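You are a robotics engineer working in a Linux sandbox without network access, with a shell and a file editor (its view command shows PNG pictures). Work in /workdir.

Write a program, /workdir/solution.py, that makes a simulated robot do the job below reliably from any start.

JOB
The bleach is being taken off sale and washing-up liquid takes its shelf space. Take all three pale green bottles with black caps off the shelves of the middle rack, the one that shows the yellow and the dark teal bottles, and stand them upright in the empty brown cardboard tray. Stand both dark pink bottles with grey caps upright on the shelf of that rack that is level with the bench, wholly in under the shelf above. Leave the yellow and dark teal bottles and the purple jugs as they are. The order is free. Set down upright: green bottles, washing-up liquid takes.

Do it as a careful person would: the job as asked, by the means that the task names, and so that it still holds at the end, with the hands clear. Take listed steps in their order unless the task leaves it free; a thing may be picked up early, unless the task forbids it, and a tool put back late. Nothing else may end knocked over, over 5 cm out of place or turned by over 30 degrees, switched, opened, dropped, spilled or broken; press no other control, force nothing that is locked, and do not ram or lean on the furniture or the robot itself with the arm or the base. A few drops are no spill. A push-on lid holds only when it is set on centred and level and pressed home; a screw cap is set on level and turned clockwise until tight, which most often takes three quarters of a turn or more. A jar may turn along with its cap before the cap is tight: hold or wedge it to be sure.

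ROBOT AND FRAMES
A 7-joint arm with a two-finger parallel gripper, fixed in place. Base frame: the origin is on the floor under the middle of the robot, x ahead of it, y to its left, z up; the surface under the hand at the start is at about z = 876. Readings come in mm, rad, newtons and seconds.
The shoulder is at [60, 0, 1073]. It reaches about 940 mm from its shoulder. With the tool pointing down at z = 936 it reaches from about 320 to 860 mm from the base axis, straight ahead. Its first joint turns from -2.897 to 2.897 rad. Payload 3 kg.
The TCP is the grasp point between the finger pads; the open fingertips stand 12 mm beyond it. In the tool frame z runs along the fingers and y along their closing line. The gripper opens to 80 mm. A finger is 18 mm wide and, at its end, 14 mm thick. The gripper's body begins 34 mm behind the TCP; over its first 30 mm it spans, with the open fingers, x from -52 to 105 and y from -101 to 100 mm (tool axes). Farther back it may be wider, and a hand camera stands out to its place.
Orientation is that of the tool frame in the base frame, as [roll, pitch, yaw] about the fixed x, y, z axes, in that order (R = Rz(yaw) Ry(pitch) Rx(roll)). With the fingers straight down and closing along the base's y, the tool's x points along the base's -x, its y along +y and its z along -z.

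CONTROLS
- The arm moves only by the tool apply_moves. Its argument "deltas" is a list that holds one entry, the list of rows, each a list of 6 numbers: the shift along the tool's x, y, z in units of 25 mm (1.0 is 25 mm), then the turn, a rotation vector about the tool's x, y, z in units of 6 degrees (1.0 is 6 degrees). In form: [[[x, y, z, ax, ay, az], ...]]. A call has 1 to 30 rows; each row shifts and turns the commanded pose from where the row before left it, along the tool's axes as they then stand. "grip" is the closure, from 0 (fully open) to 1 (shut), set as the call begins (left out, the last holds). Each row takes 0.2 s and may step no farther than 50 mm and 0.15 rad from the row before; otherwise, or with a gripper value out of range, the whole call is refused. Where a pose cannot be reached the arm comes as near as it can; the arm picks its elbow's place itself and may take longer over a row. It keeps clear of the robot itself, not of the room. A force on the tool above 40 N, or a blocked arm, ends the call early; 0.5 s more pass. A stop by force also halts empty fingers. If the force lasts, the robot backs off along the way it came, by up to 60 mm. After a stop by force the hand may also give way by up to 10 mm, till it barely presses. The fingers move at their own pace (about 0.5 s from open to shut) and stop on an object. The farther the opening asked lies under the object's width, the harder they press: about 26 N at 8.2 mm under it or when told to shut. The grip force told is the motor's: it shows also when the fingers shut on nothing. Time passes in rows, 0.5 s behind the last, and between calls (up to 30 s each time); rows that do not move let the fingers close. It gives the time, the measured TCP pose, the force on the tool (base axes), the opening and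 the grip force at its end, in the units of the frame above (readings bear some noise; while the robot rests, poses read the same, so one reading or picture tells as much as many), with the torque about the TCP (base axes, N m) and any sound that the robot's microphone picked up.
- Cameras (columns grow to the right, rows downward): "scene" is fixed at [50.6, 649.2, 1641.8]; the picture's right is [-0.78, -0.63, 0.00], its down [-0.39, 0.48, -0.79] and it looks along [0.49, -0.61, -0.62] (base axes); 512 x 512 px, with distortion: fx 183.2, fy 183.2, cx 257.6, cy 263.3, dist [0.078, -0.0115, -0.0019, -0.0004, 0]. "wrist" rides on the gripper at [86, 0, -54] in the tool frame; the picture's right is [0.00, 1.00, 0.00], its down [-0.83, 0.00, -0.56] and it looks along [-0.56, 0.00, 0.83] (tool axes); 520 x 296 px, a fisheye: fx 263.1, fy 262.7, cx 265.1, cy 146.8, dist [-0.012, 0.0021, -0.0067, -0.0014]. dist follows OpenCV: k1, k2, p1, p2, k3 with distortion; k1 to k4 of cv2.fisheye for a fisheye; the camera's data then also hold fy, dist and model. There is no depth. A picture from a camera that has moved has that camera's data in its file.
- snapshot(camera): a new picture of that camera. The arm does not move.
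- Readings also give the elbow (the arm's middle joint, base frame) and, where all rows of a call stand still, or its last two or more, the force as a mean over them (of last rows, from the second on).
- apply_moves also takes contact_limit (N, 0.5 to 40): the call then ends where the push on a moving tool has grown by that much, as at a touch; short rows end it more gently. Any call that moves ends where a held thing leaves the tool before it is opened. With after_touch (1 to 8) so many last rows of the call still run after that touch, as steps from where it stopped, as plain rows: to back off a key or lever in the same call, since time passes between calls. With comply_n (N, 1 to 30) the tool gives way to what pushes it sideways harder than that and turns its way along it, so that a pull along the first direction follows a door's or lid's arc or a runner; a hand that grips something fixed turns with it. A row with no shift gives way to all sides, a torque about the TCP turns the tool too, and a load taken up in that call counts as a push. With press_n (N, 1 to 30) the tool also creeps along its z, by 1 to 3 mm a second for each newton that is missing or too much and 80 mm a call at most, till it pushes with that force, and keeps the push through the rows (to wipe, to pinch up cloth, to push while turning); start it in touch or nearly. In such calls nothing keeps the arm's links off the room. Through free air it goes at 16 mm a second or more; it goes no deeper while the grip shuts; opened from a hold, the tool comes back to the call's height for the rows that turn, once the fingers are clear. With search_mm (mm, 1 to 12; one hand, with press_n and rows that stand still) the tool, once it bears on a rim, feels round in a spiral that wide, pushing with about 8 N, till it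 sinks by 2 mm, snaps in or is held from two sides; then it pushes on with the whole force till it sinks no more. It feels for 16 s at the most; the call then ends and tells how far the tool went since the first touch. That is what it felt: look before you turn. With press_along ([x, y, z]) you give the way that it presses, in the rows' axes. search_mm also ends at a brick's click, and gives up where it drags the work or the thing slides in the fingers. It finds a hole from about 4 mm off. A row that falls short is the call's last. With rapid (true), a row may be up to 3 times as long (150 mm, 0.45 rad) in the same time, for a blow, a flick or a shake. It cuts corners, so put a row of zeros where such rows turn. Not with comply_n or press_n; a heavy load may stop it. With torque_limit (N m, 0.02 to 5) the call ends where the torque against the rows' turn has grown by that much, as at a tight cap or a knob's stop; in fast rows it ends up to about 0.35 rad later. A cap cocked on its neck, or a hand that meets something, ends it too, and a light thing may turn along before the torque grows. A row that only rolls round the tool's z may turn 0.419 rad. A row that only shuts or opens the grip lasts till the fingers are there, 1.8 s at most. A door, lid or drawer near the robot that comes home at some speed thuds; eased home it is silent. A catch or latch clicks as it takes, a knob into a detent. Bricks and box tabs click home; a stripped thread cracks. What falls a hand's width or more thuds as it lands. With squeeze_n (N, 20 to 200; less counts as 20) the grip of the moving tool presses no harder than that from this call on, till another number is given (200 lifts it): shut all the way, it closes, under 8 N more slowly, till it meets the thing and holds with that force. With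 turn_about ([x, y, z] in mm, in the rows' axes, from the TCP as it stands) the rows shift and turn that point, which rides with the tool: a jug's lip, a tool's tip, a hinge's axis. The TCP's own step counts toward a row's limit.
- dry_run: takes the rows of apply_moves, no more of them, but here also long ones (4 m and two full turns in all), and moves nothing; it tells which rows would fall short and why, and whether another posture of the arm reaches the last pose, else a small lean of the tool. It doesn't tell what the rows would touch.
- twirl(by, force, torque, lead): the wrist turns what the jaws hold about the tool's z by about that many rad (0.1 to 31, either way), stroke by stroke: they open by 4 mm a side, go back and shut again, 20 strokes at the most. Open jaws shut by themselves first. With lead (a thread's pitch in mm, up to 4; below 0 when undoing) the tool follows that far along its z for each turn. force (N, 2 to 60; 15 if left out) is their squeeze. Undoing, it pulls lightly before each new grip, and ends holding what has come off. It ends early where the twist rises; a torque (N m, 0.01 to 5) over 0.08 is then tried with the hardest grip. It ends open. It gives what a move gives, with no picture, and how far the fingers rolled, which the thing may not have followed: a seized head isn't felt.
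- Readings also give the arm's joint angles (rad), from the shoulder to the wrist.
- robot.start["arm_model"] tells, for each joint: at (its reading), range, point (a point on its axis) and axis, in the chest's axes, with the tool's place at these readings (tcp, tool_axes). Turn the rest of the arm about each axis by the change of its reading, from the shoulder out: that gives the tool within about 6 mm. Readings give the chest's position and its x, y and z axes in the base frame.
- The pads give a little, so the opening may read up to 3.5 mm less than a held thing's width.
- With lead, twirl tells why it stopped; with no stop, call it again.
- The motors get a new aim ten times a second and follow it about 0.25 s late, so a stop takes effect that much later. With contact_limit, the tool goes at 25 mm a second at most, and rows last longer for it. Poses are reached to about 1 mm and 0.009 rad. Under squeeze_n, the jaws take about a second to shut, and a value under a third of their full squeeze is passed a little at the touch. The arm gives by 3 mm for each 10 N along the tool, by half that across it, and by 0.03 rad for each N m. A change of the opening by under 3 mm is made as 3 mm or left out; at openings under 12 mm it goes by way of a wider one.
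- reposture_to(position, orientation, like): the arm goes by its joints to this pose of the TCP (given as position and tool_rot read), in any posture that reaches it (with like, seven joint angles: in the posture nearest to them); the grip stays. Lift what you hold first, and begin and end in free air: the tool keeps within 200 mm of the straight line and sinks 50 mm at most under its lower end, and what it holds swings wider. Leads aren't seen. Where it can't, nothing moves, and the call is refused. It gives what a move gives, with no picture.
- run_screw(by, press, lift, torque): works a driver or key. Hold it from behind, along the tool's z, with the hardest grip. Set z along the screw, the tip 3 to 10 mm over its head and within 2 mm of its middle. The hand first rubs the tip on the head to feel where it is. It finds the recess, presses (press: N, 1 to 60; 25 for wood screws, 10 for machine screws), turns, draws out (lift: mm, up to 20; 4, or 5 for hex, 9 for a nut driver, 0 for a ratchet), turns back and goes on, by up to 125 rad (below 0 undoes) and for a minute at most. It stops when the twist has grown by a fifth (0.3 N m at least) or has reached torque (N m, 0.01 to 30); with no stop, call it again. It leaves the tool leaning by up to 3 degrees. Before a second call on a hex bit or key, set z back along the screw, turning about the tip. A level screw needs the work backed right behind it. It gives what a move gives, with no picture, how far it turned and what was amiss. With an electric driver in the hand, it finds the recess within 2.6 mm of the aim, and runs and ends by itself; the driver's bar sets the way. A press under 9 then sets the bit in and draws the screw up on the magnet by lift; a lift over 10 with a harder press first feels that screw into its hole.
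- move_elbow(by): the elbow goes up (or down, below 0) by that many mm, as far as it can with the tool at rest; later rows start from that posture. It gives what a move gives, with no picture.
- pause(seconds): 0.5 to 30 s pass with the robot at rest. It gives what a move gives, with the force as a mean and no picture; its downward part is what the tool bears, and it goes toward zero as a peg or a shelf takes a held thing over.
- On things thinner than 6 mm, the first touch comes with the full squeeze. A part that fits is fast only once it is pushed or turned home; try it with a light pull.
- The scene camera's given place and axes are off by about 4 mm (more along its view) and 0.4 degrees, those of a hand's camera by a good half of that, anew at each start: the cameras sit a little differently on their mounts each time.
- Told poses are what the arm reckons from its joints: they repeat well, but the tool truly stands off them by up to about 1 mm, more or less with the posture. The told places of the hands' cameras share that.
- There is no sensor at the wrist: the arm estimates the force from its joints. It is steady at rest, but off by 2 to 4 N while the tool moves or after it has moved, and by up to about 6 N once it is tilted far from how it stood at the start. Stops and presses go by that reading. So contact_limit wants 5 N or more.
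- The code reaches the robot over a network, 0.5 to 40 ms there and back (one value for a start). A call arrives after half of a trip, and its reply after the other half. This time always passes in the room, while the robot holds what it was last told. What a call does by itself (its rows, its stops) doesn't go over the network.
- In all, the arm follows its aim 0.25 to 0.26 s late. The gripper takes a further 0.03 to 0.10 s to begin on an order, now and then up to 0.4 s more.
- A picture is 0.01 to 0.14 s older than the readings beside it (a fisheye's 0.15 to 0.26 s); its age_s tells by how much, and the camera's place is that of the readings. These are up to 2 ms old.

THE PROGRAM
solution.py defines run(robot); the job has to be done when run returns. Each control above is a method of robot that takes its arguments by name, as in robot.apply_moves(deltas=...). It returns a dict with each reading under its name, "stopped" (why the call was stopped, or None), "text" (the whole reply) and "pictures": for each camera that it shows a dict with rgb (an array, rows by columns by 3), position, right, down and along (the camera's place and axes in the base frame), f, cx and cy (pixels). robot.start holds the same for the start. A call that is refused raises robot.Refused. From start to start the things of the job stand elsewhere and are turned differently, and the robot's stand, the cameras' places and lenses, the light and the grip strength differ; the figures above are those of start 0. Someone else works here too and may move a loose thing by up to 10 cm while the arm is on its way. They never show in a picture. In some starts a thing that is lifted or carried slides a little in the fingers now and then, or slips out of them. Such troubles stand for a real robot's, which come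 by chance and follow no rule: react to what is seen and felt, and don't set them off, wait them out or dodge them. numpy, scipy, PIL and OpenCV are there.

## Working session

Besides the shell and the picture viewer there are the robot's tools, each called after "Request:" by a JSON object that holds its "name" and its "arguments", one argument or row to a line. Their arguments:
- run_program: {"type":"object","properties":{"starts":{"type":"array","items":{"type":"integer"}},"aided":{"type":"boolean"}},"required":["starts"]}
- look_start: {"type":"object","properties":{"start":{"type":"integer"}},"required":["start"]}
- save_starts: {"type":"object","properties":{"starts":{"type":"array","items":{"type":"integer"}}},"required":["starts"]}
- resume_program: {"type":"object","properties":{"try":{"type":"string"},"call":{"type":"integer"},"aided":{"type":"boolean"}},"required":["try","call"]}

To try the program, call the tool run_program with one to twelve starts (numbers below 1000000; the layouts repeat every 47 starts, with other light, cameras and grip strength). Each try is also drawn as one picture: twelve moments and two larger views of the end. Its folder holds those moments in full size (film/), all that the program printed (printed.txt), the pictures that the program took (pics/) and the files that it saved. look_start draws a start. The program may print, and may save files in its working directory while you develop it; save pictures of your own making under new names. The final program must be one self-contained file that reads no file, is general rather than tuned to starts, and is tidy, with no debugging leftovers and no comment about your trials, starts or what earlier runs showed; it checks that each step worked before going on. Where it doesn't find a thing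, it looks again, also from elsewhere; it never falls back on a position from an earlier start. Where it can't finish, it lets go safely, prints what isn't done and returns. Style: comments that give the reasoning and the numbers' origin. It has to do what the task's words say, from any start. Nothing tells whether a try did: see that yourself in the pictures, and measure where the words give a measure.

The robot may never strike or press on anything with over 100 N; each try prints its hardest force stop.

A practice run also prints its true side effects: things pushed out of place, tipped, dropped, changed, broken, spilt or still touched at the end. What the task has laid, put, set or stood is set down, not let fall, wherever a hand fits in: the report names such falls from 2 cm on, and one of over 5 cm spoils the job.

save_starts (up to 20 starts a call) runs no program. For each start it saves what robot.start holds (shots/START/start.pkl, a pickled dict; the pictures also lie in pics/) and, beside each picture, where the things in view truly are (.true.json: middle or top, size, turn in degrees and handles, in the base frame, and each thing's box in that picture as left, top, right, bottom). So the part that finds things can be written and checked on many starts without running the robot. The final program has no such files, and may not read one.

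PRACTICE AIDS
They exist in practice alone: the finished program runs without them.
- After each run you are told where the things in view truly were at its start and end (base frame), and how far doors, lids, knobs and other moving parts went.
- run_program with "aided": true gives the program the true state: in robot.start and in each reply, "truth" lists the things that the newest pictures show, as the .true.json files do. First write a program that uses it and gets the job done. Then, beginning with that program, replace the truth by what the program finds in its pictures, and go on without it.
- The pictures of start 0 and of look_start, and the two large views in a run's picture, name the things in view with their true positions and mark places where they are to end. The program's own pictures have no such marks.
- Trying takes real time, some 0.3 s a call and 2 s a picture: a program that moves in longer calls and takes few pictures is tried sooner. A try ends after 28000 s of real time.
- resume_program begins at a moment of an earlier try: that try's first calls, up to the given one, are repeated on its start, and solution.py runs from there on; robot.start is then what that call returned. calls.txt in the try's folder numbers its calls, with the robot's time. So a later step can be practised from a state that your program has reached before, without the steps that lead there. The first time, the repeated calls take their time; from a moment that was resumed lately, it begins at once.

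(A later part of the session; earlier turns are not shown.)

Request:
{"name": "run_program", "arguments": {
  "starts": [56,49,55,58,59,61,62,63],
  "aided": true
}}

```text
start 56: the program crashed; ended at 114 s after 68 calls; force stops 0; side effects: none; picture: runs/015_start56/film.png
truly, at the start (base frame, mm): bleach bottle middle [797.0, -305.0, 976.0], turned -31.0 degrees; tray top [526.0, -13.0, 880.0], turned 170.0 degrees; bleach bottle middle [752.0, 91.0, 976.0], turned 100.0 degrees; bleach bottle middle [825.0, 26.0, 1350.0], turned -68.0 degrees; washing-up liquid bottle middle [415.0, -622.0, 982.0], turned 50.0 degrees; centre rack third shelf top [858.0, 15.0, 876.0], turned -90.0 degrees; washing-up liquid bottle middle [581.0, 453.0, 982.0], turned 145.0 degrees; price card middle [666.0, 231.0, 1583.0], turned -90.0 degrees
truly, at the end (base frame, mm): bleach bottle middle [797.0, -305.0, 976.0], turned -31.0 degrees; tray top [526.0, -13.0, 880.0], turned 170.0 degrees; bleach bottle middle [752.0, 91.0, 976.0], turned 100.0 degrees; bleach bottle middle [825.0, 26.0, 1350.0], turned -68.0 degrees; washing-up liquid bottle middle [415.0, -622.0, 982.0], turned 50.0 degrees; centre rack third shelf top [858.0, 15.0, 876.0], turned -90.0 degrees; washing-up liquid bottle middle [581.0, 453.0, 982.0], turned 145.0 degrees; price card middle [666.0, -302.0, 1583.0], turned -90.0 degrees; floor cleaner cap middle [728.0, -328.0, 1489.0], turned -98.0 degrees; floor cleaner jug middle [727.0, -333.0, 1371.0], turned -98.0 degrees; lavender washing powder box middle [703.0, -350.0, 1713.0], turned -90.0 degrees; lemon washing powder box middle [701.0, -190.0, 1713.0], turned -89.0 degrees; price card middle [666.0, -405.0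, 1215.0], turned -90.0 degrees; lemon washing powder box middle [703.0, -36.0, 1713.0], turned -90.0 degrees; floor cleaner cap middle [935.0, -330.0, 1489.0], turned -94.0 degrees; floor cleaner jug middle [935.0, -335.0, 1371.0], turned -94.0 degrees
truly, parts that move: spray bottle trigger turns from 0 (shut) to 20 (open) degrees: -0 at the start, -0 to -0 on the way, -0 at the end
Traceback (most recent call last):
  File "solution.py", line 1574, in run
    job.work()
    ~~~~~~~~^^
  File "solution.py", line 1558, in work
    self.make(*move)
    ~~~~~~~~~^^^^^^^
  File "solution.py", line 1532, in make
    self.reach(approach)
    ~~~~~~~~~~^^^^^^^^^^
  File "solution.py", line 1594, in g
    try: out=f(*a,**k)
             ~^^^^^^^^
  File "solution.py", line 1442, in reach
    if not all(self.eyes.check(camera) for camera in ["wrist"] * (left <= 260) + ["scene"] * (left > 90)):
                                                     ~~~~~~~~~~^~~~~~~~~~~~~~~
TypeError: can't multiply sequence by non-int of type 'numpy.bool'

start 49: the program crashed; ended at 144 s after 86 calls; force stops 0; side effects: none; picture: runs/015_start49/film.png
truly, at the start (base frame, mm): bleach bottle middle [754.0, 530.0, 976.0], turned -83.0 degrees; tray top [95.0, 544.0, 880.0], turned -147.0 degrees; bleach bottle middle [472.0, 815.0, 976.0], turned 138.0 degrees; bleach bottle middle [407.0, 658.0, 1350.0], turned -110.0 degrees; washing-up liquid bottle middle [437.0, 331.0, 982.0], turned -85.0 degrees; centre rack third shelf top [385.0, 829.0, 876.0], turned -45.0 degrees; washing-up liquid bottle middle [17.0, 830.0, 982.0], turned -146.0 degrees; price card middle [473.0, 470.0, 1583.0], turned -45.0 degrees
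truly, at the end (base frame, mm): bleach bottle middle [754.0, 530.0, 976.0], turned -83.0 degrees; tray top [95.0, 544.0, 880.0], turned -147.0 degrees; bleach bottle middle [472.0, 815.0, 976.0], turned 138.0 degrees; bleach bottle middle [407.0, 658.0, 1350.0], turned -110.0 degrees; washing-up liquid bottle middle [437.0, 331.0, 982.0], turned -85.0 degrees; centre rack third shelf top [385.0, 829.0, 876.0], turned -45.0 degrees; washing-up liquid bottle middle [17.0, 830.0, 982.0], turned -146.0 degrees; price card middle [473.0, 470.0, 1583.0], turned -45.0 degrees; floor cleaner cap middle [535.0, 495.0, 1489.0], turned -53.0 degrees; floor cleaner jug middle [538.0, 491.0, 1371.0], turned -53.0 degrees; lavender washing powder box middle [532.0, 462.0, 1713.0], turned -45.0 degrees; bleach cap middle [407.0, 658.0, 1446.0], turned -110.0 degrees; lemon washing powder box middle [418.0, 573.0, 1713.0], turned -44.0 degrees; price card middle [545.0, 397.0, 1215.0], turned -45.0 degrees; lemon washing powder box middle [310.0, 684.0, 1713.0], turned -45.0 degrees; washing-up liquid cap middle [437.0, 331.0, 1084.0], turned -85.0 degrees
truly, parts that move: spray bottle trigger turns from 0 (shut) to 20 (open) degrees: -0 at the start, -0 to -0 on the way, -0 at the end
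Traceback (most recent call last):
  File "solution.py", line 1574, in run
    job.work()
    ~~~~~~~~^^
  File "solution.py", line 1558, in work
    self.make(*move)
    ~~~~~~~~~^^^^^^^
  File "solution.py", line 1532, in make
    self.reach(approach)
    ~~~~~~~~~~^^^^^^^^^^
  File "solution.py", line 1594, in g
    try: out=f(*a,**k)
             ~^^^^^^^^
  File "solution.py", line 1442, in reach
    if not all(self.eyes.check(camera) for camera in ["wrist"] * (left <= 260) + ["scene"] * (left > 90)):
                                                     ~~~~~~~~~~^~~~~~~~~~~~~~~
TypeError: can't multiply sequence by non-int of type 'numpy.bool'

start 55: the program crashed; ended at 115 s after 62 calls; force stops 0; side effects: none; picture: runs/015_start55/film.png
truly, at the start (base frame, mm): bleach bottle middle [826.0, -322.0, 976.0], turned 173.0 degrees; tray top [441.0, 222.0, 880.0], turned 60.0 degrees; bleach bottle middle [870.0, 59.0, 976.0], turned 5.0 degrees; bleach bottle middle [678.0, 122.0, 1350.0], turned 65.0 degrees; washing-up liquid bottle middle [285.0, -417.0, 982.0], turned -166.0 degrees; centre rack third shelf top [809.0, 164.0, 876.0], turned -90.0 degrees; washing-up liquid bottle middle [312.0, 618.0, 982.0], turned 143.0 degrees; price card middle [616.0, 381.0, 1583.0], turned -90.0 degrees; bathroom cleaner cap middle [681.0, 266.0, 1475.0], turned -88.0 degrees; toilet cleaner cap middle [672.0, 424.0, 1444.0], turned -93.0 degrees; bathroom cleaner bottle middle [681.0, 266.0, 1363.0], turned -88.0 degrees
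truly, at the end (base frame, mm): bleach bottle middle [826.0, -322.0, 976.0], turned 173.0 degrees; tray top [441.0, 222.0, 880.0], turned 60.0 degrees; bleach bottle middle [870.0, 59.0, 976.0], turned 5.0 degrees; bleach bottle middle [678.0, 122.0, 1350.0], turned 65.0 degrees; washing-up liquid bottle middle [285.0, -417.0, 982.0], turned -166.0 degrees; centre rack third shelf top [809.0, 164.0, 876.0], turned -90.0 degrees; washing-up liquid bottle middle [312.0, 618.0, 982.0], turned 143.0 degrees; price card middle [616.0, -152.0, 1583.0], turned -90.0 degrees; floor cleaner cap middle [678.0, -178.0, 1489.0], turned -98.0 degrees; floor cleaner jug middle [677.0, -184.0, 1371.0], turned -98.0 degrees; lavender washing powder box middle [653.0, -200.0, 1713.0], turned -91.0 degrees; lemon washing powder box middle [651.0, -40.0, 1713.0], turned -89.0 degrees; price card middle [616.0, -255.0, 1215.0], turned -90.0 degrees; bleach cap middle [678.0, 122.0, 1446.0], turned 65.0 degrees; lemon washing powder box middle [653.0, 114.0, 1713.0], turned -90.0 degrees; floor cleaner cap middle [885.0, -180.0, 1489.0], turned -94.0 degrees
truly, parts that move: spray bottle trigger turns from 0 (shut) to 20 (open) degrees: -0 at the start, -0 to -0 on the way, -0 at the end
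Traceback (most recent call last):
  File "solution.py", line 1574, in run
    job.work()
    ~~~~~~~~^^
  File "solution.py", line 1558, in work
    self.make(*move)
    ~~~~~~~~~^^^^^^^
  File "solution.py", line 1532, in make
    self.reach(approach)
    ~~~~~~~~~~^^^^^^^^^^
  File "solution.py", line 1594, in g
    try: out=f(*a,**k)
             ~^^^^^^^^
  File "solution.py", line 1442, in reach
    if not all(self.eyes.check(camera) for camera in ["wrist"] * (left <= 260) + ["scene"] * (left > 90)):
                                                     ~~~~~~~~~~^~~~~~~~~~~~~~~
TypeError: can't multiply sequence by non-int of type 'numpy.bool'

start 58: the program crashed; ended at 111 s after 67 calls; force stops 0; side effects: none; picture: runs/015_start58/film.png
truly, at the start (base frame, mm): bleach bottle middle [835.0, -86.0, 976.0], turned 26.0 degrees; tray top [479.0, 325.0, 880.0], turned 58.0 degrees; bleach bottle middle [823.0, 221.0, 976.0], turned 147.0 degrees; bleach bottle middle [656.0, 175.0, 1350.0], turned -3.0 degrees; washing-up liquid bottle middle [431.0, 62.0, 982.0], turned 171.0 degrees; centre rack third shelf top [809.0, 264.0, 876.0], turned -90.0 degrees; washing-up liquid bottle middle [254.0, 607.0, 982.0], turned -28.0 degrees; price card middle [616.0, -52.0, 1583.0], turned -90.0 degrees; floor cleaner cap middle [678.0, -78.0, 1489.0], turned -98.0 degrees; bleach cap middle [656.0, 175.0, 1446.0], turned -3.0 degrees; floor cleaner jug middle [677.0, -84.0, 1371.0], turned -98.0 degrees; lemon washing powder box middle [651.0, 60.0, 1713.0], turned -89.0 degrees; washing-up liquid cap middle [431.0, 62.0, 1084.0], turned 171.0 degrees; price card middle [616.0, -155.0, 1215.0], turned -90.0 degrees; lavender washing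 powder box middle [653.0, -100.0, 1713.0], turned -91.0 degrees; lemon washing powder box middle [653.0, 214.0, 1713.0], turned -90.0 degrees
truly, at the end (base frame, mm): bleach bottle middle [835.0, -86.0, 976.0], turned 26.0 degrees; tray top [479.0, 325.0, 880.0], turned 58.0 degrees; bleach bottle middle [823.0, 221.0, 976.0], turned 147.0 degrees; bleach bottle middle [656.0, 175.0, 1350.0], turned -3.0 degrees; washing-up liquid bottle middle [431.0, 62.0, 982.0], turned 171.0 degrees; centre rack third shelf top [809.0, 264.0, 876.0], turned -90.0 degrees; washing-up liquid bottle middle [254.0, 607.0, 982.0], turned -28.0 degrees; price card middle [616.0, -52.0, 1583.0], turned -90.0 degrees; floor cleaner cap middle [678.0, -78.0, 1489.0], turned -98.0 degrees; floor cleaner jug middle [677.0, -84.0, 1371.0], turned -98.0 degrees; lavender washing powder box middle [653.0, -100.0, 1713.0], turned -91.0 degrees; bleach cap middle [656.0, 175.0, 1446.0], turned -3.0 degrees; lemon washing powder box middle [651.0, 60.0, 1713.0], turned -89.0 degrees; price card middle [616.0, -155.0, 1215.0], turned -90.0 degrees; lemon washing powder box middle [653.0, 214.0, 1713.0], turned -90.0 degrees; floor cleaner cap middle [885.0, -80.0, 1489.0], turned -94.0 degrees
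truly, parts that move: spray bottle trigger turns from 0 (shut) to 20 (open) degrees: -0 at the start, -0 to -0 on the way, -0 at the end
Traceback (most recent call last):
  File "solution.py", line 1574, in run
    job.work()
    ~~~~~~~~^^
  File "solution.py", line 1558, in work
    self.make(*move)
    ~~~~~~~~~^^^^^^^
  File "solution.py", line 1532, in make
    self.reach(approach)
    ~~~~~~~~~~^^^^^^^^^^
  File "solution.py", line 1594, in g
    try: out=f(*a,**k)
             ~^^^^^^^^
  File "solution.py", line 1442, in reach
    if not all(self.eyes.check(camera) for camera in ["wrist"] * (left <= 260) + ["scene"] * (left > 90)):
                                                     ~~~~~~~~~~^~~~~~~~~~~~~~~
TypeError: can't multiply sequence by non-int of type 'numpy.bool'

start 59: the program crashed; ended at 118 s after 62 calls; force stops 0; side effects: none; picture: runs/015_start59/film.png
truly, at the start (base frame, mm): bleach bottle middle [793.0, -39.0, 976.0], turned 116.0 degrees; tray top [389.0, 222.0, 880.0], turned 34.0 degrees; bleach bottle middle [846.0, 155.0, 976.0], turned -12.0 degrees; bleach bottle middle [720.0, 285.0, 1350.0], turned 121.0 degrees; washing-up liquid bottle middle [280.0, -241.0, 982.0], turned 141.0 degrees; centre rack third shelf top [759.0, 214.0, 876.0], turned -90.0 degrees; washing-up liquid bottle middle [260.0, 543.0, 982.0], turned -22.0 degrees; price card middle [566.0, 431.0, 1583.0], turned -90.0 degrees; bathroom cleaner cap middle [631.0, 316.0, 1475.0], turned -88.0 degrees; bathroom cleaner bottle middle [631.0, 316.0, 1363.0], turned -88.0 degrees
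truly, at the end (base frame, mm): bleach bottle middle [793.0, -39.0, 976.0], turned 116.0 degrees; tray top [389.0, 222.0, 880.0], turned 34.0 degrees; bleach bottle middle [846.0, 155.0, 976.0], turned -12.0 degrees; bleach bottle middle [720.0, 285.0, 1350.0], turned 121.0 degrees; washing-up liquid bottle middle [280.0, -241.0, 982.0], turned 141.0 degrees; centre rack third shelf top [759.0, 214.0, 876.0], turned -90.0 degrees; washing-up liquid bottle middle [260.0, 543.0, 982.0], turned -22.0 degrees; price card middle [566.0, -102.0, 1583.0], turned -90.0 degrees; floor cleaner cap middle [628.0, -128.0, 1489.0], turned -98.0 degrees; floor cleaner jug middle [627.0, -134.0, 1371.0], turned -98.0 degrees; lavender washing powder box middle [603.0, -150.0, 1713.0], turned -91.0 degrees; lemon washing powder box middle [601.0, 10.0, 1713.0], turned -89.0 degrees; price card middle [566.0, -205.0, 1215.0], turned -90.0 degrees; lemon washing powder box middle [603.0, 164.0, 1713.0], turned -90.0 degrees; floor cleaner cap middle [835.0, -130.0, 1489.0], turned -94.0 degrees; floor cleaner jug middle [835.0, -136.0, 1371.0], turned -94.0 degrees
truly, parts that move: spray bottle trigger turns from 0 (shut) to 20 (open) degrees: -0 at the start, -0 to -0 on the way, -0 at the end
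Traceback (most recent call last):
  File "solution.py", line 1574, in run
    job.work()
    ~~~~~~~~^^
  File "solution.py", line 1558, in work
    self.make(*move)
    ~~~~~~~~~^^^^^^^
  File "solution.py", line 1532, in make
    self.reach(approach)
    ~~~~~~~~~~^^^^^^^^^^
  File "solution.py", line 1594, in g
    try: out=f(*a,**k)
             ~^^^^^^^^
  File "solution.py", line 1442, in reach
    if not all(self.eyes.check(camera) for camera in ["wrist"] * (left <= 260) + ["scene"] * (left > 90)):
                                                     ~~~~~~~~~~^~~~~~~~~~~~~~~
TypeError: can't multiply sequence by non-int of type 'numpy.bool'

start 61: the program crashed; ended at 117 s after 67 calls; force stops 0; side effects: none; picture: runs/015_start61/film.png
truly, at the start (base frame, mm): bleach bottle middle [754.0, 303.0, 976.0], turned 28.0 degrees; tray top [246.0, 441.0, 880.0], turned -170.0 degrees; bleach bottle middle [583.0, 540.0, 976.0], turned 47.0 degrees; bleach bottle middle [507.0, 521.0, 1350.0], turned -22.0 degrees; washing-up liquid bottle middle [711.0, 74.0, 982.0], turned -2.0 degrees; centre rack third shelf top [597.0, 617.0, 876.0], turned -45.0 degrees; washing-up liquid bottle middle [15.0, 569.0, 982.0], turned 30.0 degrees; bleach cap middle [507.0, 521.0, 1446.0], turned -22.0 degrees; bathroom cleaner cap middle [435.0, 599.0, 1475.0], turned -43.0 degrees; price card middle [308.0, 635.0, 1583.0], turned -45.0 degrees; bathroom cleaner bottle middle [435.0, 599.0, 1363.0], turned -43.0 degrees; lemon washing powder box middle [523.0, 472.0, 1713.0], turned -45.0 degrees
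truly, at the end (base frame, mm): bleach bottle middle [754.0, 303.0, 976.0], turned 28.0 degrees; tray top [246.0, 441.0, 880.0], turned -170.0 degrees; bleach bottle middle [583.0, 540.0, 976.0], turned 47.0 degrees; bleach bottle middle [507.0, 521.0, 1350.0], turned -22.0 degrees; washing-up liquid bottle middle [711.0, 74.0, 982.0], turned -2.0 degrees; washing-up liquid bottle middle [15.0, 569.0, 982.0], turned 30.0 degrees; price card middle [685.0, 258.0, 1583.0], turned -45.0 degrees; floor cleaner cap middle [747.0, 283.0, 1489.0], turned -53.0 degrees; floor cleaner jug middle [750.0, 278.0, 1371.0], turned -53.0 degrees; lavender washing powder box middle [745.0, 250.0, 1713.0], turned -45.0 degrees; lemon washing powder box middle [630.0, 361.0, 1713.0], turned -44.0 degrees; price card middle [757.0, 185.0, 1215.0], turned -45.0 degrees; bleach cap middle [507.0, 521.0, 1446.0], turned -22.0 degrees; lemon washing powder box middle [523.0, 472.0, 1713.0], turned -45.0 degrees; floor cleaner cap middle [894.0, 428.0, 1489.0], turned -49.0 degrees; floor cleaner jug middle [898.0, 424.0, 1371.0], turned -49.0 degrees
truly, parts that move: spray bottle trigger turns from 0 (shut) to 20 (open) degrees: -0 at the start, -0 to -0 on the way, -0 at the end
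Traceback (most recent call last):
  File "solution.py", line 1574, in run
    job.work()
    ~~~~~~~~^^
  File "solution.py", line 1558, in work
    self.make(*move)
    ~~~~~~~~~^^^^^^^
  File "solution.py", line 1532, in make
    self.reach(approach)
    ~~~~~~~~~~^^^^^^^^^^
  File "solution.py", line 1594, in g
    try: out=f(*a,**k)
             ~^^^^^^^^
  File "solution.py", line 1442, in reach
    if not all(self.eyes.check(camera) for camera in ["wrist"] * (left <= 260) + ["scene"] * (left > 90)):
                                                     ~~~~~~~~~~^~~~~~~~~~~~~~~
TypeError: can't multiply sequence by non-int of type 'numpy.bool'

start 62: the program crashed; ended at 149 s after 84 calls; force stops 0; side effects: none; picture: runs/015_start62/film.png
truly, at the start (base frame, mm): bleach bottle middle [742.0, 531.0, 976.0], turned 161.0 degrees; tray top [432.0, 135.0, 880.0], turned 130.0 degrees; bleach bottle middle [600.0, 632.0, 976.0], turned 72.0 degrees; bleach bottle middle [621.0, 402.0, 1350.0], turned 54.0 degrees; washing-up liquid bottle middle [759.0, 50.0, 982.0], turned -33.0 degrees; centre rack third shelf top [597.0, 618.0, 876.0], turned -45.0 degrees; washing-up liquid bottle middle [47.0, 525.0, 982.0], turned 137.0 degrees; price card middle [308.0, 635.0, 1583.0], turned -45.0 degrees; washing-up liquid cap middle [47.0, 525.0, 1084.0], turned 137.0 degrees
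truly, at the end (base frame, mm): bleach bottle middle [742.0, 531.0, 976.0], turned 161.0 degrees; tray top [432.0, 135.0, 880.0], turned 130.0 degrees; bleach bottle middle [600.0, 632.0, 976.0], turned 72.0 degrees; bleach bottle middle [621.0, 402.0, 1350.0], turned 54.0 degrees; washing-up liquid bottle middle [759.0, 50.0, 982.0], turned -33.0 degrees; centre rack third shelf top [597.0, 618.0, 876.0], turned -45.0 degrees; washing-up liquid bottle middle [47.0, 525.0, 982.0], turned 137.0 degrees; price card middle [685.0, 258.0, 1583.0], turned -45.0 degrees; floor cleaner cap middle [747.0, 283.0, 1489.0], turned -53.0 degrees; floor cleaner jug middle [750.0, 279.0, 1371.0], turned -53.0 degrees; bleach cap middle [621.0, 402.0, 1446.0], turned 54.0 degrees; lavender washing powder box middle [744.0, 250.0, 1713.0], turned -45.0 degrees; lemon washing powder box middle [630.0, 362.0, 1713.0], turned -44.0 degrees; price card middle [757.0, 185.0, 1215.0], turned -45.0 degrees; lemon washing powder box middle [522.0, 472.0, 1713.0], turned -45.0 degrees; floor cleaner cap middle [894.0, 428.0, 1489.0], turned -49.0 degrees
truly, parts that move: spray bottle trigger turns from 0 (shut) to 20 (open) degrees: -0 at the start, -0 to -0 on the way, -0 at the end
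Traceback (most recent call last):
  File "solution.py", line 1574, in run
    job.work()
    ~~~~~~~~^^
  File "solution.py", line 1558, in work
    self.make(*move)
    ~~~~~~~~~^^^^^^^
  File "solution.py", line 1532, in make
    self.reach(approach)
    ~~~~~~~~~~^^^^^^^^^^
  File "solution.py", line 1594, in g
    try: out=f(*a,**k)
             ~^^^^^^^^
  File "solution.py", line 1442, in reach
    if not all(self.eyes.check(camera) for camera in ["wrist"] * (left <= 260) + ["scene"] * (left > 90)):
                                                     ~~~~~~~~~~^~~~~~~~~~~~~~~
TypeError: can't multiply sequence by non-int of type 'numpy.bool'

start 63: the program crashed; ended at 150 s after 82 calls; force stops 0; side effects: none; picture: runs/015_start63/film.png
truly, at the start (base frame, mm): bleach bottle middle [526.0, -726.0, 976.0], turned 25.0 degrees; tray top [573.0, 30.0, 880.0], turned 58.0 degrees; bleach bottle middle [784.0, -301.0, 976.0], turned 68.0 degrees; bleach bottle middle [639.0, -344.0, 1350.0], turned 177.0 degrees; washing-up liquid bottle middle [287.0, -363.0, 982.0], turned -172.0 degrees; centre rack third shelf top [759.0, -314.0, 876.0], turned -135.0 degrees; washing-up liquid bottle middle [786.0, 394.0, 982.0], turned -152.0 degrees; price card middle [399.0, -402.0, 1583.0], turned -135.0 degrees; floor cleaner cap middle [424.0, -464.0, 1489.0], turned -143.0 degrees; floor cleaner jug middle [420.0, -467.0, 1371.0], turned -143.0 degrees; price card middle [327.0, -474.0, 1215.0], turned -135.0 degrees; lavender washing powder box middle [391.0, -462.0, 1713.0], turned -135.0 degrees; lemon washing powder box middle [503.0, -347.0, 1713.0], turned -134.0 degrees; bleach cap middle [639.0, -344.0, 1446.0], turned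 177.0 degrees; washing-up liquid cap middle [287.0, -363.0, 1084.0], turned -172.0 degrees; lemon washing powder box middle [613.0, -240.0, 1713.0], turned -135.0 degrees
truly, at the end (base frame, mm): bleach bottle middle [526.0, -726.0, 976.0], turned 25.0 degrees; tray top [573.0, 30.0, 880.0], turned 58.0 degrees; bleach bottle middle [784.0, -301.0, 976.0], turned 68.0 degrees; bleach bottle middle [639.0, -344.0, 1350.0], turned 177.0 degrees; washing-up liquid bottle middle [287.0, -363.0, 982.0], turned -172.0 degrees; centre rack third shelf top [759.0, -314.0, 876.0], turned -135.0 degrees; washing-up liquid bottle middle [786.0, 394.0, 982.0], turned -152.0 degrees; price card middle [399.0, -402.0, 1583.0], turned -135.0 degrees; floor cleaner cap middle [424.0, -464.0, 1489.0], turned -143.0 degrees; floor cleaner jug middle [420.0, -467.0, 1371.0], turned -143.0 degrees; lavender washing powder box middle [391.0, -462.0, 1713.0], turned -135.0 degrees; lemon washing powder box middle [503.0, -347.0, 1713.0], turned -134.0 degrees; price card middle [327.0, -474.0, 1215.0], turned -135.0 degrees; bleach cap middle [639.0, -344.0, 1446.0], turned 177.0 degrees; lemon washing powder box middle [613.0, -240.0, 1713.0], turned -135.0 degrees; floor cleaner cap middle [569.0, -612.0, 1489.0], turned -139.0 degrees
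truly, parts that move: spray bottle trigger turns from 0 (shut) to 20 (open) degrees: -0 at the start, -0 to -0 on the way, -0 at the end
Traceback (most recent call last):
  File "solution.py", line 1574, in run
    job.work()
    ~~~~~~~~^^
  File "solution.py", line 1558, in work
    self.make(*move)
    ~~~~~~~~~^^^^^^^
  File "solution.py", line 1532, in make
    self.reach(approach)
    ~~~~~~~~~~^^^^^^^^^^
  File "solution.py", line 1594, in g
    try: out=f(*a,**k)
             ~^^^^^^^^
  File "solution.py", line 1442, in reach
    if not all(self.eyes.check(camera) for camera in ["wrist"] * (left <= 260) + ["scene"] * (left > 90)):
                                                     ~~~~~~~~~~^~~~~~~~~~~~~~~
TypeError: can't multiply sequence by non-int of type 'numpy.bool'
```

```bash
cd /workdir && wc -l src/*.py && cat src/f_job.py
```

```text
  117 src/a_arm.py
  239 src/b_world.py
  239 src/c_plan.py
  206 src/d1_picture.py
  175 src/d2_things.py
   95 src/d3_eyes.py
  112 src/e_hand.py
  378 src/f_job.py
 1561 total
# ------------------------------------------------------------------ the job
OPEN = 62.0  # mm between the pads: 15 on either side of a cap
LIFT = 9.0  # a bottle is taken up, and is brought to its place, this far above the surface
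# The bottles are taken by their caps: the bodies leave only 5 mm a side in the open jaws, and at cap height the
# hand passes over the shoulders of other goods. Under a shelf the fingers must point nearly level. The camera
# goes below the hand, where there is more room.
PITCHES = np.radians([4, 10, 16, 22, 29, 37, 50, 65, 85])


def grip_axes(pitches, rolls=(0.0,)):
    return np.array([tool_axes(0.0, pitch) @ Rot.from_euler("z", roll).as_matrix() for pitch in pitches for roll in rolls])


def moved_tool(q, by):
    p, R = tool_pose(q)
    return solve_ik(p + by, R, q, spare=0.04)


def unrolled(q, steps=12):
    """The path that turns the closing line level, about the fingers' own axis."""
    p, R = tool_pose(q)
    roll, path = np.arctan2(R[2, 1], -R[2, 0]), [q]
    for f in np.arange(1, steps + 1) / steps:
        path.append(solve_ik(p, R @ Rot.from_euler("z", -f * roll).as_matrix(), path[-1], spare=0.04)[0][0])


def legs(path, marks):
    """A path in parts that end where the TCP has these distances left to go; each with its distance."""
    left, at = np.r_[np.cumsum(norm(np.diff(tool_pose(path)[0], axis=0))[::-1])[::-1], 0], 0
    for mark in marks:
        stop = int(np.argmax(left <= mark))
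        if stop > at or mark == marks[0]:
            yield path[at:stop + 1], left[stop]
            at = stop


class Job:
    def __init__(self, robot):
        self.arm = Arm(robot)
        self.scene = Scene(np.array(robot.start["pictures"]["scene"]["position"]))
        self.eyes = Eyes(robot, self.arm, self.scene)

    # -------------------------------------------------------------- looking around
    def view(self, places, yaw, dip, *keep_out):
        """Take a picture from the first of these camera places that can be reached, looking along yaw and down
        by dip. The camera looks 34 degrees to the side of the fingers."""
        arm, R = self.arm, tool_axes(yaw, dip + np.radians(34))
        space = Space(self.scene.solids() + list(keep_out), arm.width)
        for place in places:
            point = place - R @ CAMERA_AT
            q, miss = solve_ik(point, R, arm.q, spare=0.2)
            if miss[0] > 1 or space.gap(q)[0] < 30 or abs(q[0, 2]) > 1.2:
                q, gap, _ = postures_at(space, point, R, any_yaw=False)
                q = q[gap >= max(min(gap.max(initial=0), 30), 20)][:2]
            with contextlib.suppress(Strayed):
                arm.follow(space, way_out(space, arm.q))
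                path = find_path(space, arm.q, q, wanted=14)
                if path is not None:
                    arm.follow(space, path)
                    return self.eyes.look()

    def survey_bench(self, aside):
        """Down at the bench, from a ring round the base."""
        for yaw in np.radians([-75, -25, 25, 75]) + 0.25 * aside:
            places = [np.r_[SHOULDER[:2] + r * unit(yaw), z] for z in (1430, 1380) for r in (220, 260, 190)]
            self.view(places, yaw, np.radians(68 - 8 * abs(aside)))

    def survey_racks(self, aside):
        for yaw in np.radians([50, 0, -50]) + 0.25 * aside:
            self.view([np.r_[r * unit(yaw), z] for z in (1400, 1340) for r in (320, 280)], yaw, np.radians(8))

    def survey_shelves(self, aside):
        """Along both shelves from above the goods' shoulders, to see those at the back too."""
        rack = self.scene.rack
        own, unknown = rack.to_own(SHOULDER)[1], rack.box(-10, RACK_DEPTH, -BAY, BAY, BENCH, 2100)
        for z, dip, sides in ((1170, 20, [-400, -130, 130, 400]), (1480, 8, [330, 0, -330])):
            for v in np.array(sides) + 90 * aside:
                places = [rack.point(u, v + f * (own - v), z)
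                          for u, f in ((-230 + 60 * abs(aside), 0), (-280, 0.2), (-200, 0.4), (-330, 0.4))]
                self.view(places, rack.yaw + np.clip((v - own) / 2500 - v / 1800, -0.3, 0.3), np.radians(dip), unknown)

    def survey(self):
        """Find everything afresh. While something is missing, the views are taken again from a little aside."""
        arm, scene, eyes = self.arm, self.scene, self.eyes
        if scene.rack is None:
            arm.grip(80)
            if arm.p[2] < 1280:  # clear of whatever stands on the bench
                arm.check(arm.shift((1280 - arm.p[2]) * UP, 30))
        else:
            eyes.pictures = []
        for aside in (0, 1, -1):
            self.survey_bench(aside)
            if scene.rack is None:
                self.survey_racks(aside)
                if not eyes.find_rack():
                    continue
            eyes.take_stock(WANTED)
            self.survey_shelves(aside)
            eyes.take_stock(OUTLINES)
            if not scene.missing():
                break
        else:
            if scene.rack is None:
                raise Trouble("the rack was not found")
        eyes.align_on_tray()
        eyes.sure = True
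        arm.grip(OPEN)

    # -------------------------------------------------------------- choosing a move
    def grasps(self, thing, axes, *without):
        """Postures with the open fingers round the cap, their clearance there and lifted, and their axes' number."""
        space = Space(self.scene.solids(thing, *without), OPEN)
        q, _, aim = postures_at(space, thing.grip_point() + LIFT / 2 * UP, axes)
        if len(q) == 0:
            return q, np.zeros(0), aim
        (low, miss_low), (high, miss_high) = moved_tool(q, -LIFT / 2 * UP), moved_tool(q, LIFT / 2 * UP)
        return low, np.where(miss_low + miss_high < 1, np.minimum(space.gap(low), space.gap(high)), -99), aim

    def free_spots(self, thing, spots, room):
        """Those of the spots (x, y, z of the foot) where the bottle would stand this clear of everything else."""
        others = Space([s for s in self.scene.solids(thing) if s[6] < BENCH + 100 < s[7] + 90], 0).solids[:-len(ROBOT_SOLIDS)]
        centres = spots[:, None] + 100 * UP
        return spots[solid_gap(others, centres, np.array([0, 35, 100.0])).min(1) > room]

    def final_spots(self, thing):
        if thing.kind == "green" and not self.scene.tray:
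            return np.zeros((0, 3))
        if thing.kind == "green":  # two rows of three, 14 mm from the walls and 24 from each other
            x, y = np.meshgrid([-97, 0, 97], [-47, 47])
            return self.free_spots(thing, self.scene.tray.point(x.ravel(), y.ravel(), BENCH + TRAY_WALL), 10)
        u, v = np.meshgrid([85, 180], np.arange(-425, 426, 25))
        spots = self.free_spots(thing, self.scene.rack.point(u.ravel(), v.ravel(), BENCH), 22)
        chosen = []
        for spot in spots[np.argsort(norm(spots - SHOULDER))]:
            if all(norm(spot - other) > 45 for other in chosen):
                chosen.append(spot)
        return np.reshape(chosen[:12], (-1, 3))

    def resting_spots(self, thing):
        """Open places about an arm's easy reach away, where a bottle can be taken again with any pitch."""
        u, v = np.meshgrid([-330, -260, -190, -120, -60, 60], np.arange(-560, 561, 70))
        spots = self.scene.rack.point(u.ravel(), v.ravel(), BENCH)
        reach = norm((spots - SHOULDER)[:, :2])
        spots = self.free_spots(thing, spots[(reach > 480) & (reach < 740)], 60)
        if self.scene.tray:
            spots = spots[(np.abs(self.scene.tray.to_own(spots)) > TRAY_HALF).any(1)]
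        spots = spots[norm(spots[:, :2] - thing.xy) > 80]
        return spots[np.argsort(norm(spots[:, :2] - thing.xy))[:8]]

    def plan(self, thing, spots, axes, least, later):
        """A grasp, the spot and the postures over it, with this much clearance and with paths between them.
        later: grasps of the other bottles, which the bottle in its new place should leave free."""
        q, gap, aim = self.grasps(thing, axes)
        best = np.array([gap[aim == k].max(initial=-99) for k in range(len(axes))])
        usable = [k for k in np.argsort(-np.minimum(best, 20) - 0.01 * np.arange(len(axes))) if best[k] >= least]
        usable = usable[:3] + usable[3:][-1:]
        if not usable or len(spots) == 0:
            return None
        kinds, places = (n.ravel() for n in np.meshgrid(usable, np.arange(len(spots))))
        hand = Space(self.scene.solids(thing), OPEN)
        ends, room, pair = postures_at(hand, spots[places] + (GRIP_HEIGHT[thing.kind] + LIFT) * UP, axes[kinds], tries=40)
        if len(ends) == 0:
            return None
        down, miss = moved_tool(ends, -LIFT * UP)
        room = np.where(miss < 1, np.minimum(room, hand.gap(down)), -99)
        for i in np.flatnonzero((np.abs(axes[kinds[pair], 2, 1]) > 0.05) & (room > least)):
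            room[i] = min(room[i], least_gap(hand, unrolled(ends[i])))
        worth = np.zeros(len(spots))
        for n, spot in enumerate(spots):
            there = Space(Thing(thing.kind, spot[:2], spot[2]).solids(), OPEN)
            for other, other_gap in later:
                kept = np.minimum(other_gap, there.gap(other)).max()
                worth[n] -= 3 * np.clip(min(other_gap.max(), 20) - kept, 0, 25)
            if any(other.kind == thing.kind and other is not thing for other in self.scene.pending()):
                left = np.minimum(room, there.gap(ends)) >= 12
                worth[n] += 3 * min(len(set(places[pair[left]]) - {n}), 3)
        room[worth[places[pair]] < -2 * (20 - least)] = -99
        score = np.minimum(best[kinds[pair]], 20) + np.minimum(room, 20) + worth[places[pair]]
        score[room < least] = -np.inf
        # Each pitch is tried with its best end postures, then with any; a short carry counts for more than room.
        found = []
        for slack in (4, 15):
            for k in sorted(usable, key=lambda k: -score[kinds[pair] == k].max(initial=-np.inf)):
                fit = (kinds[pair] == k) & (score > score.max() - slack) & (score > -np.inf)
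                starts = q[(aim == k) & (gap >= max(least, min(best[k], 20) - slack))]
                loaded = Space(self.scene.solids(thing), 31, thing.as_load(axes[k]))
                carry = find_path(loaded, moved_tool(starts, LIFT * UP)[0], ends[fit], 80) if fit.any() else None
                if carry is not None:
                    end = norm(ends - carry[-1]).argmin()
                    found.append((len(carry) / 5 - score[end] - 2 * min(least_gap(loaded, carry), 8), end, carry))
                    if len(carry) < 90:
                        break
            if found and min(len(f[2]) for f in found) < 130:
                break
        for _, end, carry in sorted(found, key=lambda f: f[0]):
            approach = find_path(Space(self.scene.solids(), OPEN), self.arm.q, moved_tool(carry[:1], -LIFT * UP)[0])
            if approach is not None:
                return thing, approach, spots[places[pair[end]]], carry
        return None

    def choose(self):
        """The next move. Deep bottles go first, while the bench is still clear for the forearm; a bottle that cannot
        go straight to its place is set down where it can be taken afresh."""
        scene, empty = self.scene, Space(self.scene.solids(), OPEN)
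        self.arm.follow(empty, way_out(empty, self.arm.q))
        pending = sorted(scene.pending(), key=lambda t: (t.kind == "pink", t.z >= UPPER, -norm(t.xy - SHOULDER[:2])))
        level = grip_axes(PITCHES)
        rolled = grip_axes(PITCHES[:4], np.radians([-12, 12])), grip_axes(PITCHES[:4], np.radians([-22, 22])), grip_axes(PITCHES[:4], np.radians([-32, 32])), grip_axes(PITCHES[:4], np.radians([-40, 40]))
        needs = {}
        for thing in pending:
            if scene.rack.to_own(thing.xy)[0] > 0:
                for axes in (level[:6], *rolled):
                    q, gap, _ = self.grasps(thing, axes, *pending)
                    if gap.max(initial=0) > 4:
                        needs[thing] = q, gap, axes
                        break
        for least in (12, 4):
            for thing in pending:
                later = [need[:2] for other, need in needs.items() if other is not thing]
                shelved = scene.rack.to_own(thing.xy)[0] > 0
                if shelved and thing not in needs:
                    continue
                move = None
                if shelved and len(needs[thing][2]) == 8:
                    for axes in rolled:
                        move = move or self.plan(thing, self.resting_spots(thing), axes, 4, later)
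                else:
                    axes = level[:6] if shelved or thing.kind == "pink" else level
                    move = self.plan(thing, self.final_spots(thing), axes, least, later)
                    if move is None and least < 12 and thing.moves < 3:
                        move = self.plan(thing, self.resting_spots(thing), level[:6] if shelved else level, least, later)
                if move:
                    return move
        return None

    # -------------------------------------------------------------- making it
    def reach(self, path):
        """Bring the fingers round the cap, with fresh looks on the way: from afar the scene camera sees more, from near
        the wrist camera. If something has been moved, the way that the hand came is the one known to be free."""
        space, behind = Space(self.scene.solids(), OPEN), []
        for leg, left in legs(path, (9999, 800, 450, 260, 160, 90, 40, 0)):
            self.arm.follow(space, leg)
            behind.append(leg)
            if not all(self.eyes.check(camera) for camera in ["wrist"] * (left <= 260) + ["scene"] * (left > 90)):
                back = np.vstack(behind[-4:])[::-1]
                if least_gap(Space(self.scene.solids(), OPEN), back) > 2:
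                    self.arm.follow(space, back)
                raise Trouble("something seems to have been moved")

    def take(self, thing):
        arm = self.arm
        arm.grip(0)
        if not 26 < arm.width < 36:
            arm.grip(OPEN)
            raise Trouble("the fingers did not close on a cap")
        arm.holding = thing.as_load(arm.R)
        thing.moves += 1
        arm.check(arm.shift(LIFT * UP, 3))

    def way_to(self, thing, spots):
        """For the bottle in the hand: one of the spots and a path to just above it, or None."""
        if len(spots) == 0:
            return None
        arm, solids = self.arm, self.scene.solids(thing)
        loaded = Space(solids, 31, arm.holding)
        R = tool_pose(loaded.level(arm.q[None])[0][0])[1]
        ends, room, place = postures_at(Space(solids, OPEN), spots + (GRIP_HEIGHT[thing.kind] + LIFT) * UP, R)
        out = way_out(loaded, arm.q)
        for least in (12, 4):
            path = find_path(loaded, out[-1], ends[room >= least])
            if path is not None:
                return spots[place[norm(ends - path[-1]).argmin()]], np.vstack([out[:-1], path])
        return None

    def travel(self, thing, path):
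        """Carry the bottle along a path; False if something is seen to have been moved. It fills the wrist camera's
        picture, so the scene camera keeps watch, last before the bottle's foot comes level with the tray's rim.
        The rest of the way is felt for."""
        arm, loaded = self.arm, Space(self.scene.solids(thing), 31, self.arm.holding)
        for leg, left in legs(path, (600, 260, 100, 0)):
            if left > 0:
                arm.follow(loaded, leg)
                if not self.eyes.check("scene", thing):
                    return False
            else:
                arm.follow(loaded, leg, contact_limit=14)
        if abs(arm.R[2, 1]) > 0.05:
            arm.follow(loaded, unrolled(arm.q))
        return True

    def carry(self, thing, spot, path):
        """Bring the bottle to just above the spot or, if that can no longer be had, above another; returns which."""
        arm, origin = self.arm, np.r_[thing.xy, thing.z][None]
        loaded = Space(self.scene.solids(thing), 31, arm.holding)
        path = polish(loaded, np.vstack([arm.q, path[1:]]), 4, 9)  # the bottle was not taken exactly as planned
        way = (spot, path) if least_gap(loaded, path) > 2 else self.way_to(thing, spot[None])
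        wanted, bumped = spot[None], False
        for _ in range(6):
            choices = [wanted, self.final_spots(thing)] * (not bumped) + [self.resting_spots(thing), origin]
            way = way or next(filter(None, (self.way_to(thing, spots) for spots in choices)), None)
            if way is None:
                break
            (spot, path), way = way, None
            try:
                if self.travel(thing, path):
                    return spot
                wanted = np.zeros((0, 3))
            except Strayed:
                pass
            except Stopped:  # the scene must be wrong hereabouts, so the bottle is parked till after a new survey
                bumped, self.eyes.sure = True, False
                arm.check(arm.shift(LIFT * UP, 3))
        raise Trouble(f"no way was found for a {thing.kind} bottle")

    def put(self, thing, most):
        """Lower the bottle till it stands, by the given distance at most, and let go."""
        arm, bottom = self.arm, self.arm.p[2] - most
        try:
            while arm.p[2] > bottom + 1.5:
                arm.check(arm.shift(max(bottom - arm.p[2], -60) * UP, 2, contact_limit=6))
            self.eyes.sure = False  # it has met nothing, so its foot may be on a slant or the scene may be wrong
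        except Stopped:
            pass
        self.let_go(thing)

    def let_go(self, thing):
        arm = self.arm
        over_shelf = arm.p[2] > UPPER and self.scene.rack.to_own(arm.p)[0] > 0
        thing.xy, thing.z = arm.p[:2].copy(), UPPER if over_shelf else BENCH
        arm.holding = None
        arm.grip(OPEN)

    def make(self, thing, approach, spot, path):
        self.reach(approach)
        try:
            self.take(thing)
            try:
                self.carry(thing, spot, path)
            except Slipped:
                raise
            except Trouble:
                self.put(thing, self.arm.p[2] - GRIP_HEIGHT[thing.kind] - BENCH + 6)
                raise
            self.put(thing, LIFT + 8)
        except Slipped:
            self.let_go(thing)
            self.eyes.check("scene")
            raise

    def work(self):
        """Survey, move bottles till none is left or something is in doubt, and so on, till a survey leaves no move
        to make. So the last survey checks the result, and it ends with the hand well clear."""
        for _ in range(10):
            try:
                self.survey()
                moves = 0
                while self.eyes.sure and moves < 15 and (move := self.choose()):
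                    moves += 1
                    with contextlib.suppress(Strayed):
                        self.make(*move)
                if moves == 0:
                    break
            except Trouble as why:
                print(f"Looking again: {why}.")

    def report(self):
        scene = self.scene
        faults = ["the rack was not found"] if scene.rack is None else (
            [f"a {kind} {'was' if kind == 'tray' else 'bottle was'} not found" for kind in scene.missing()]
            + [f"a {thing.kind} bottle is not in its place" for thing in scene.pending()])
        print("Not done: " + "; ".join(faults) + "." if faults else "Done: all five bottles are seen in their places.")


def run(robot):
    job = Job(robot)
    job.work()
    job.report()
```

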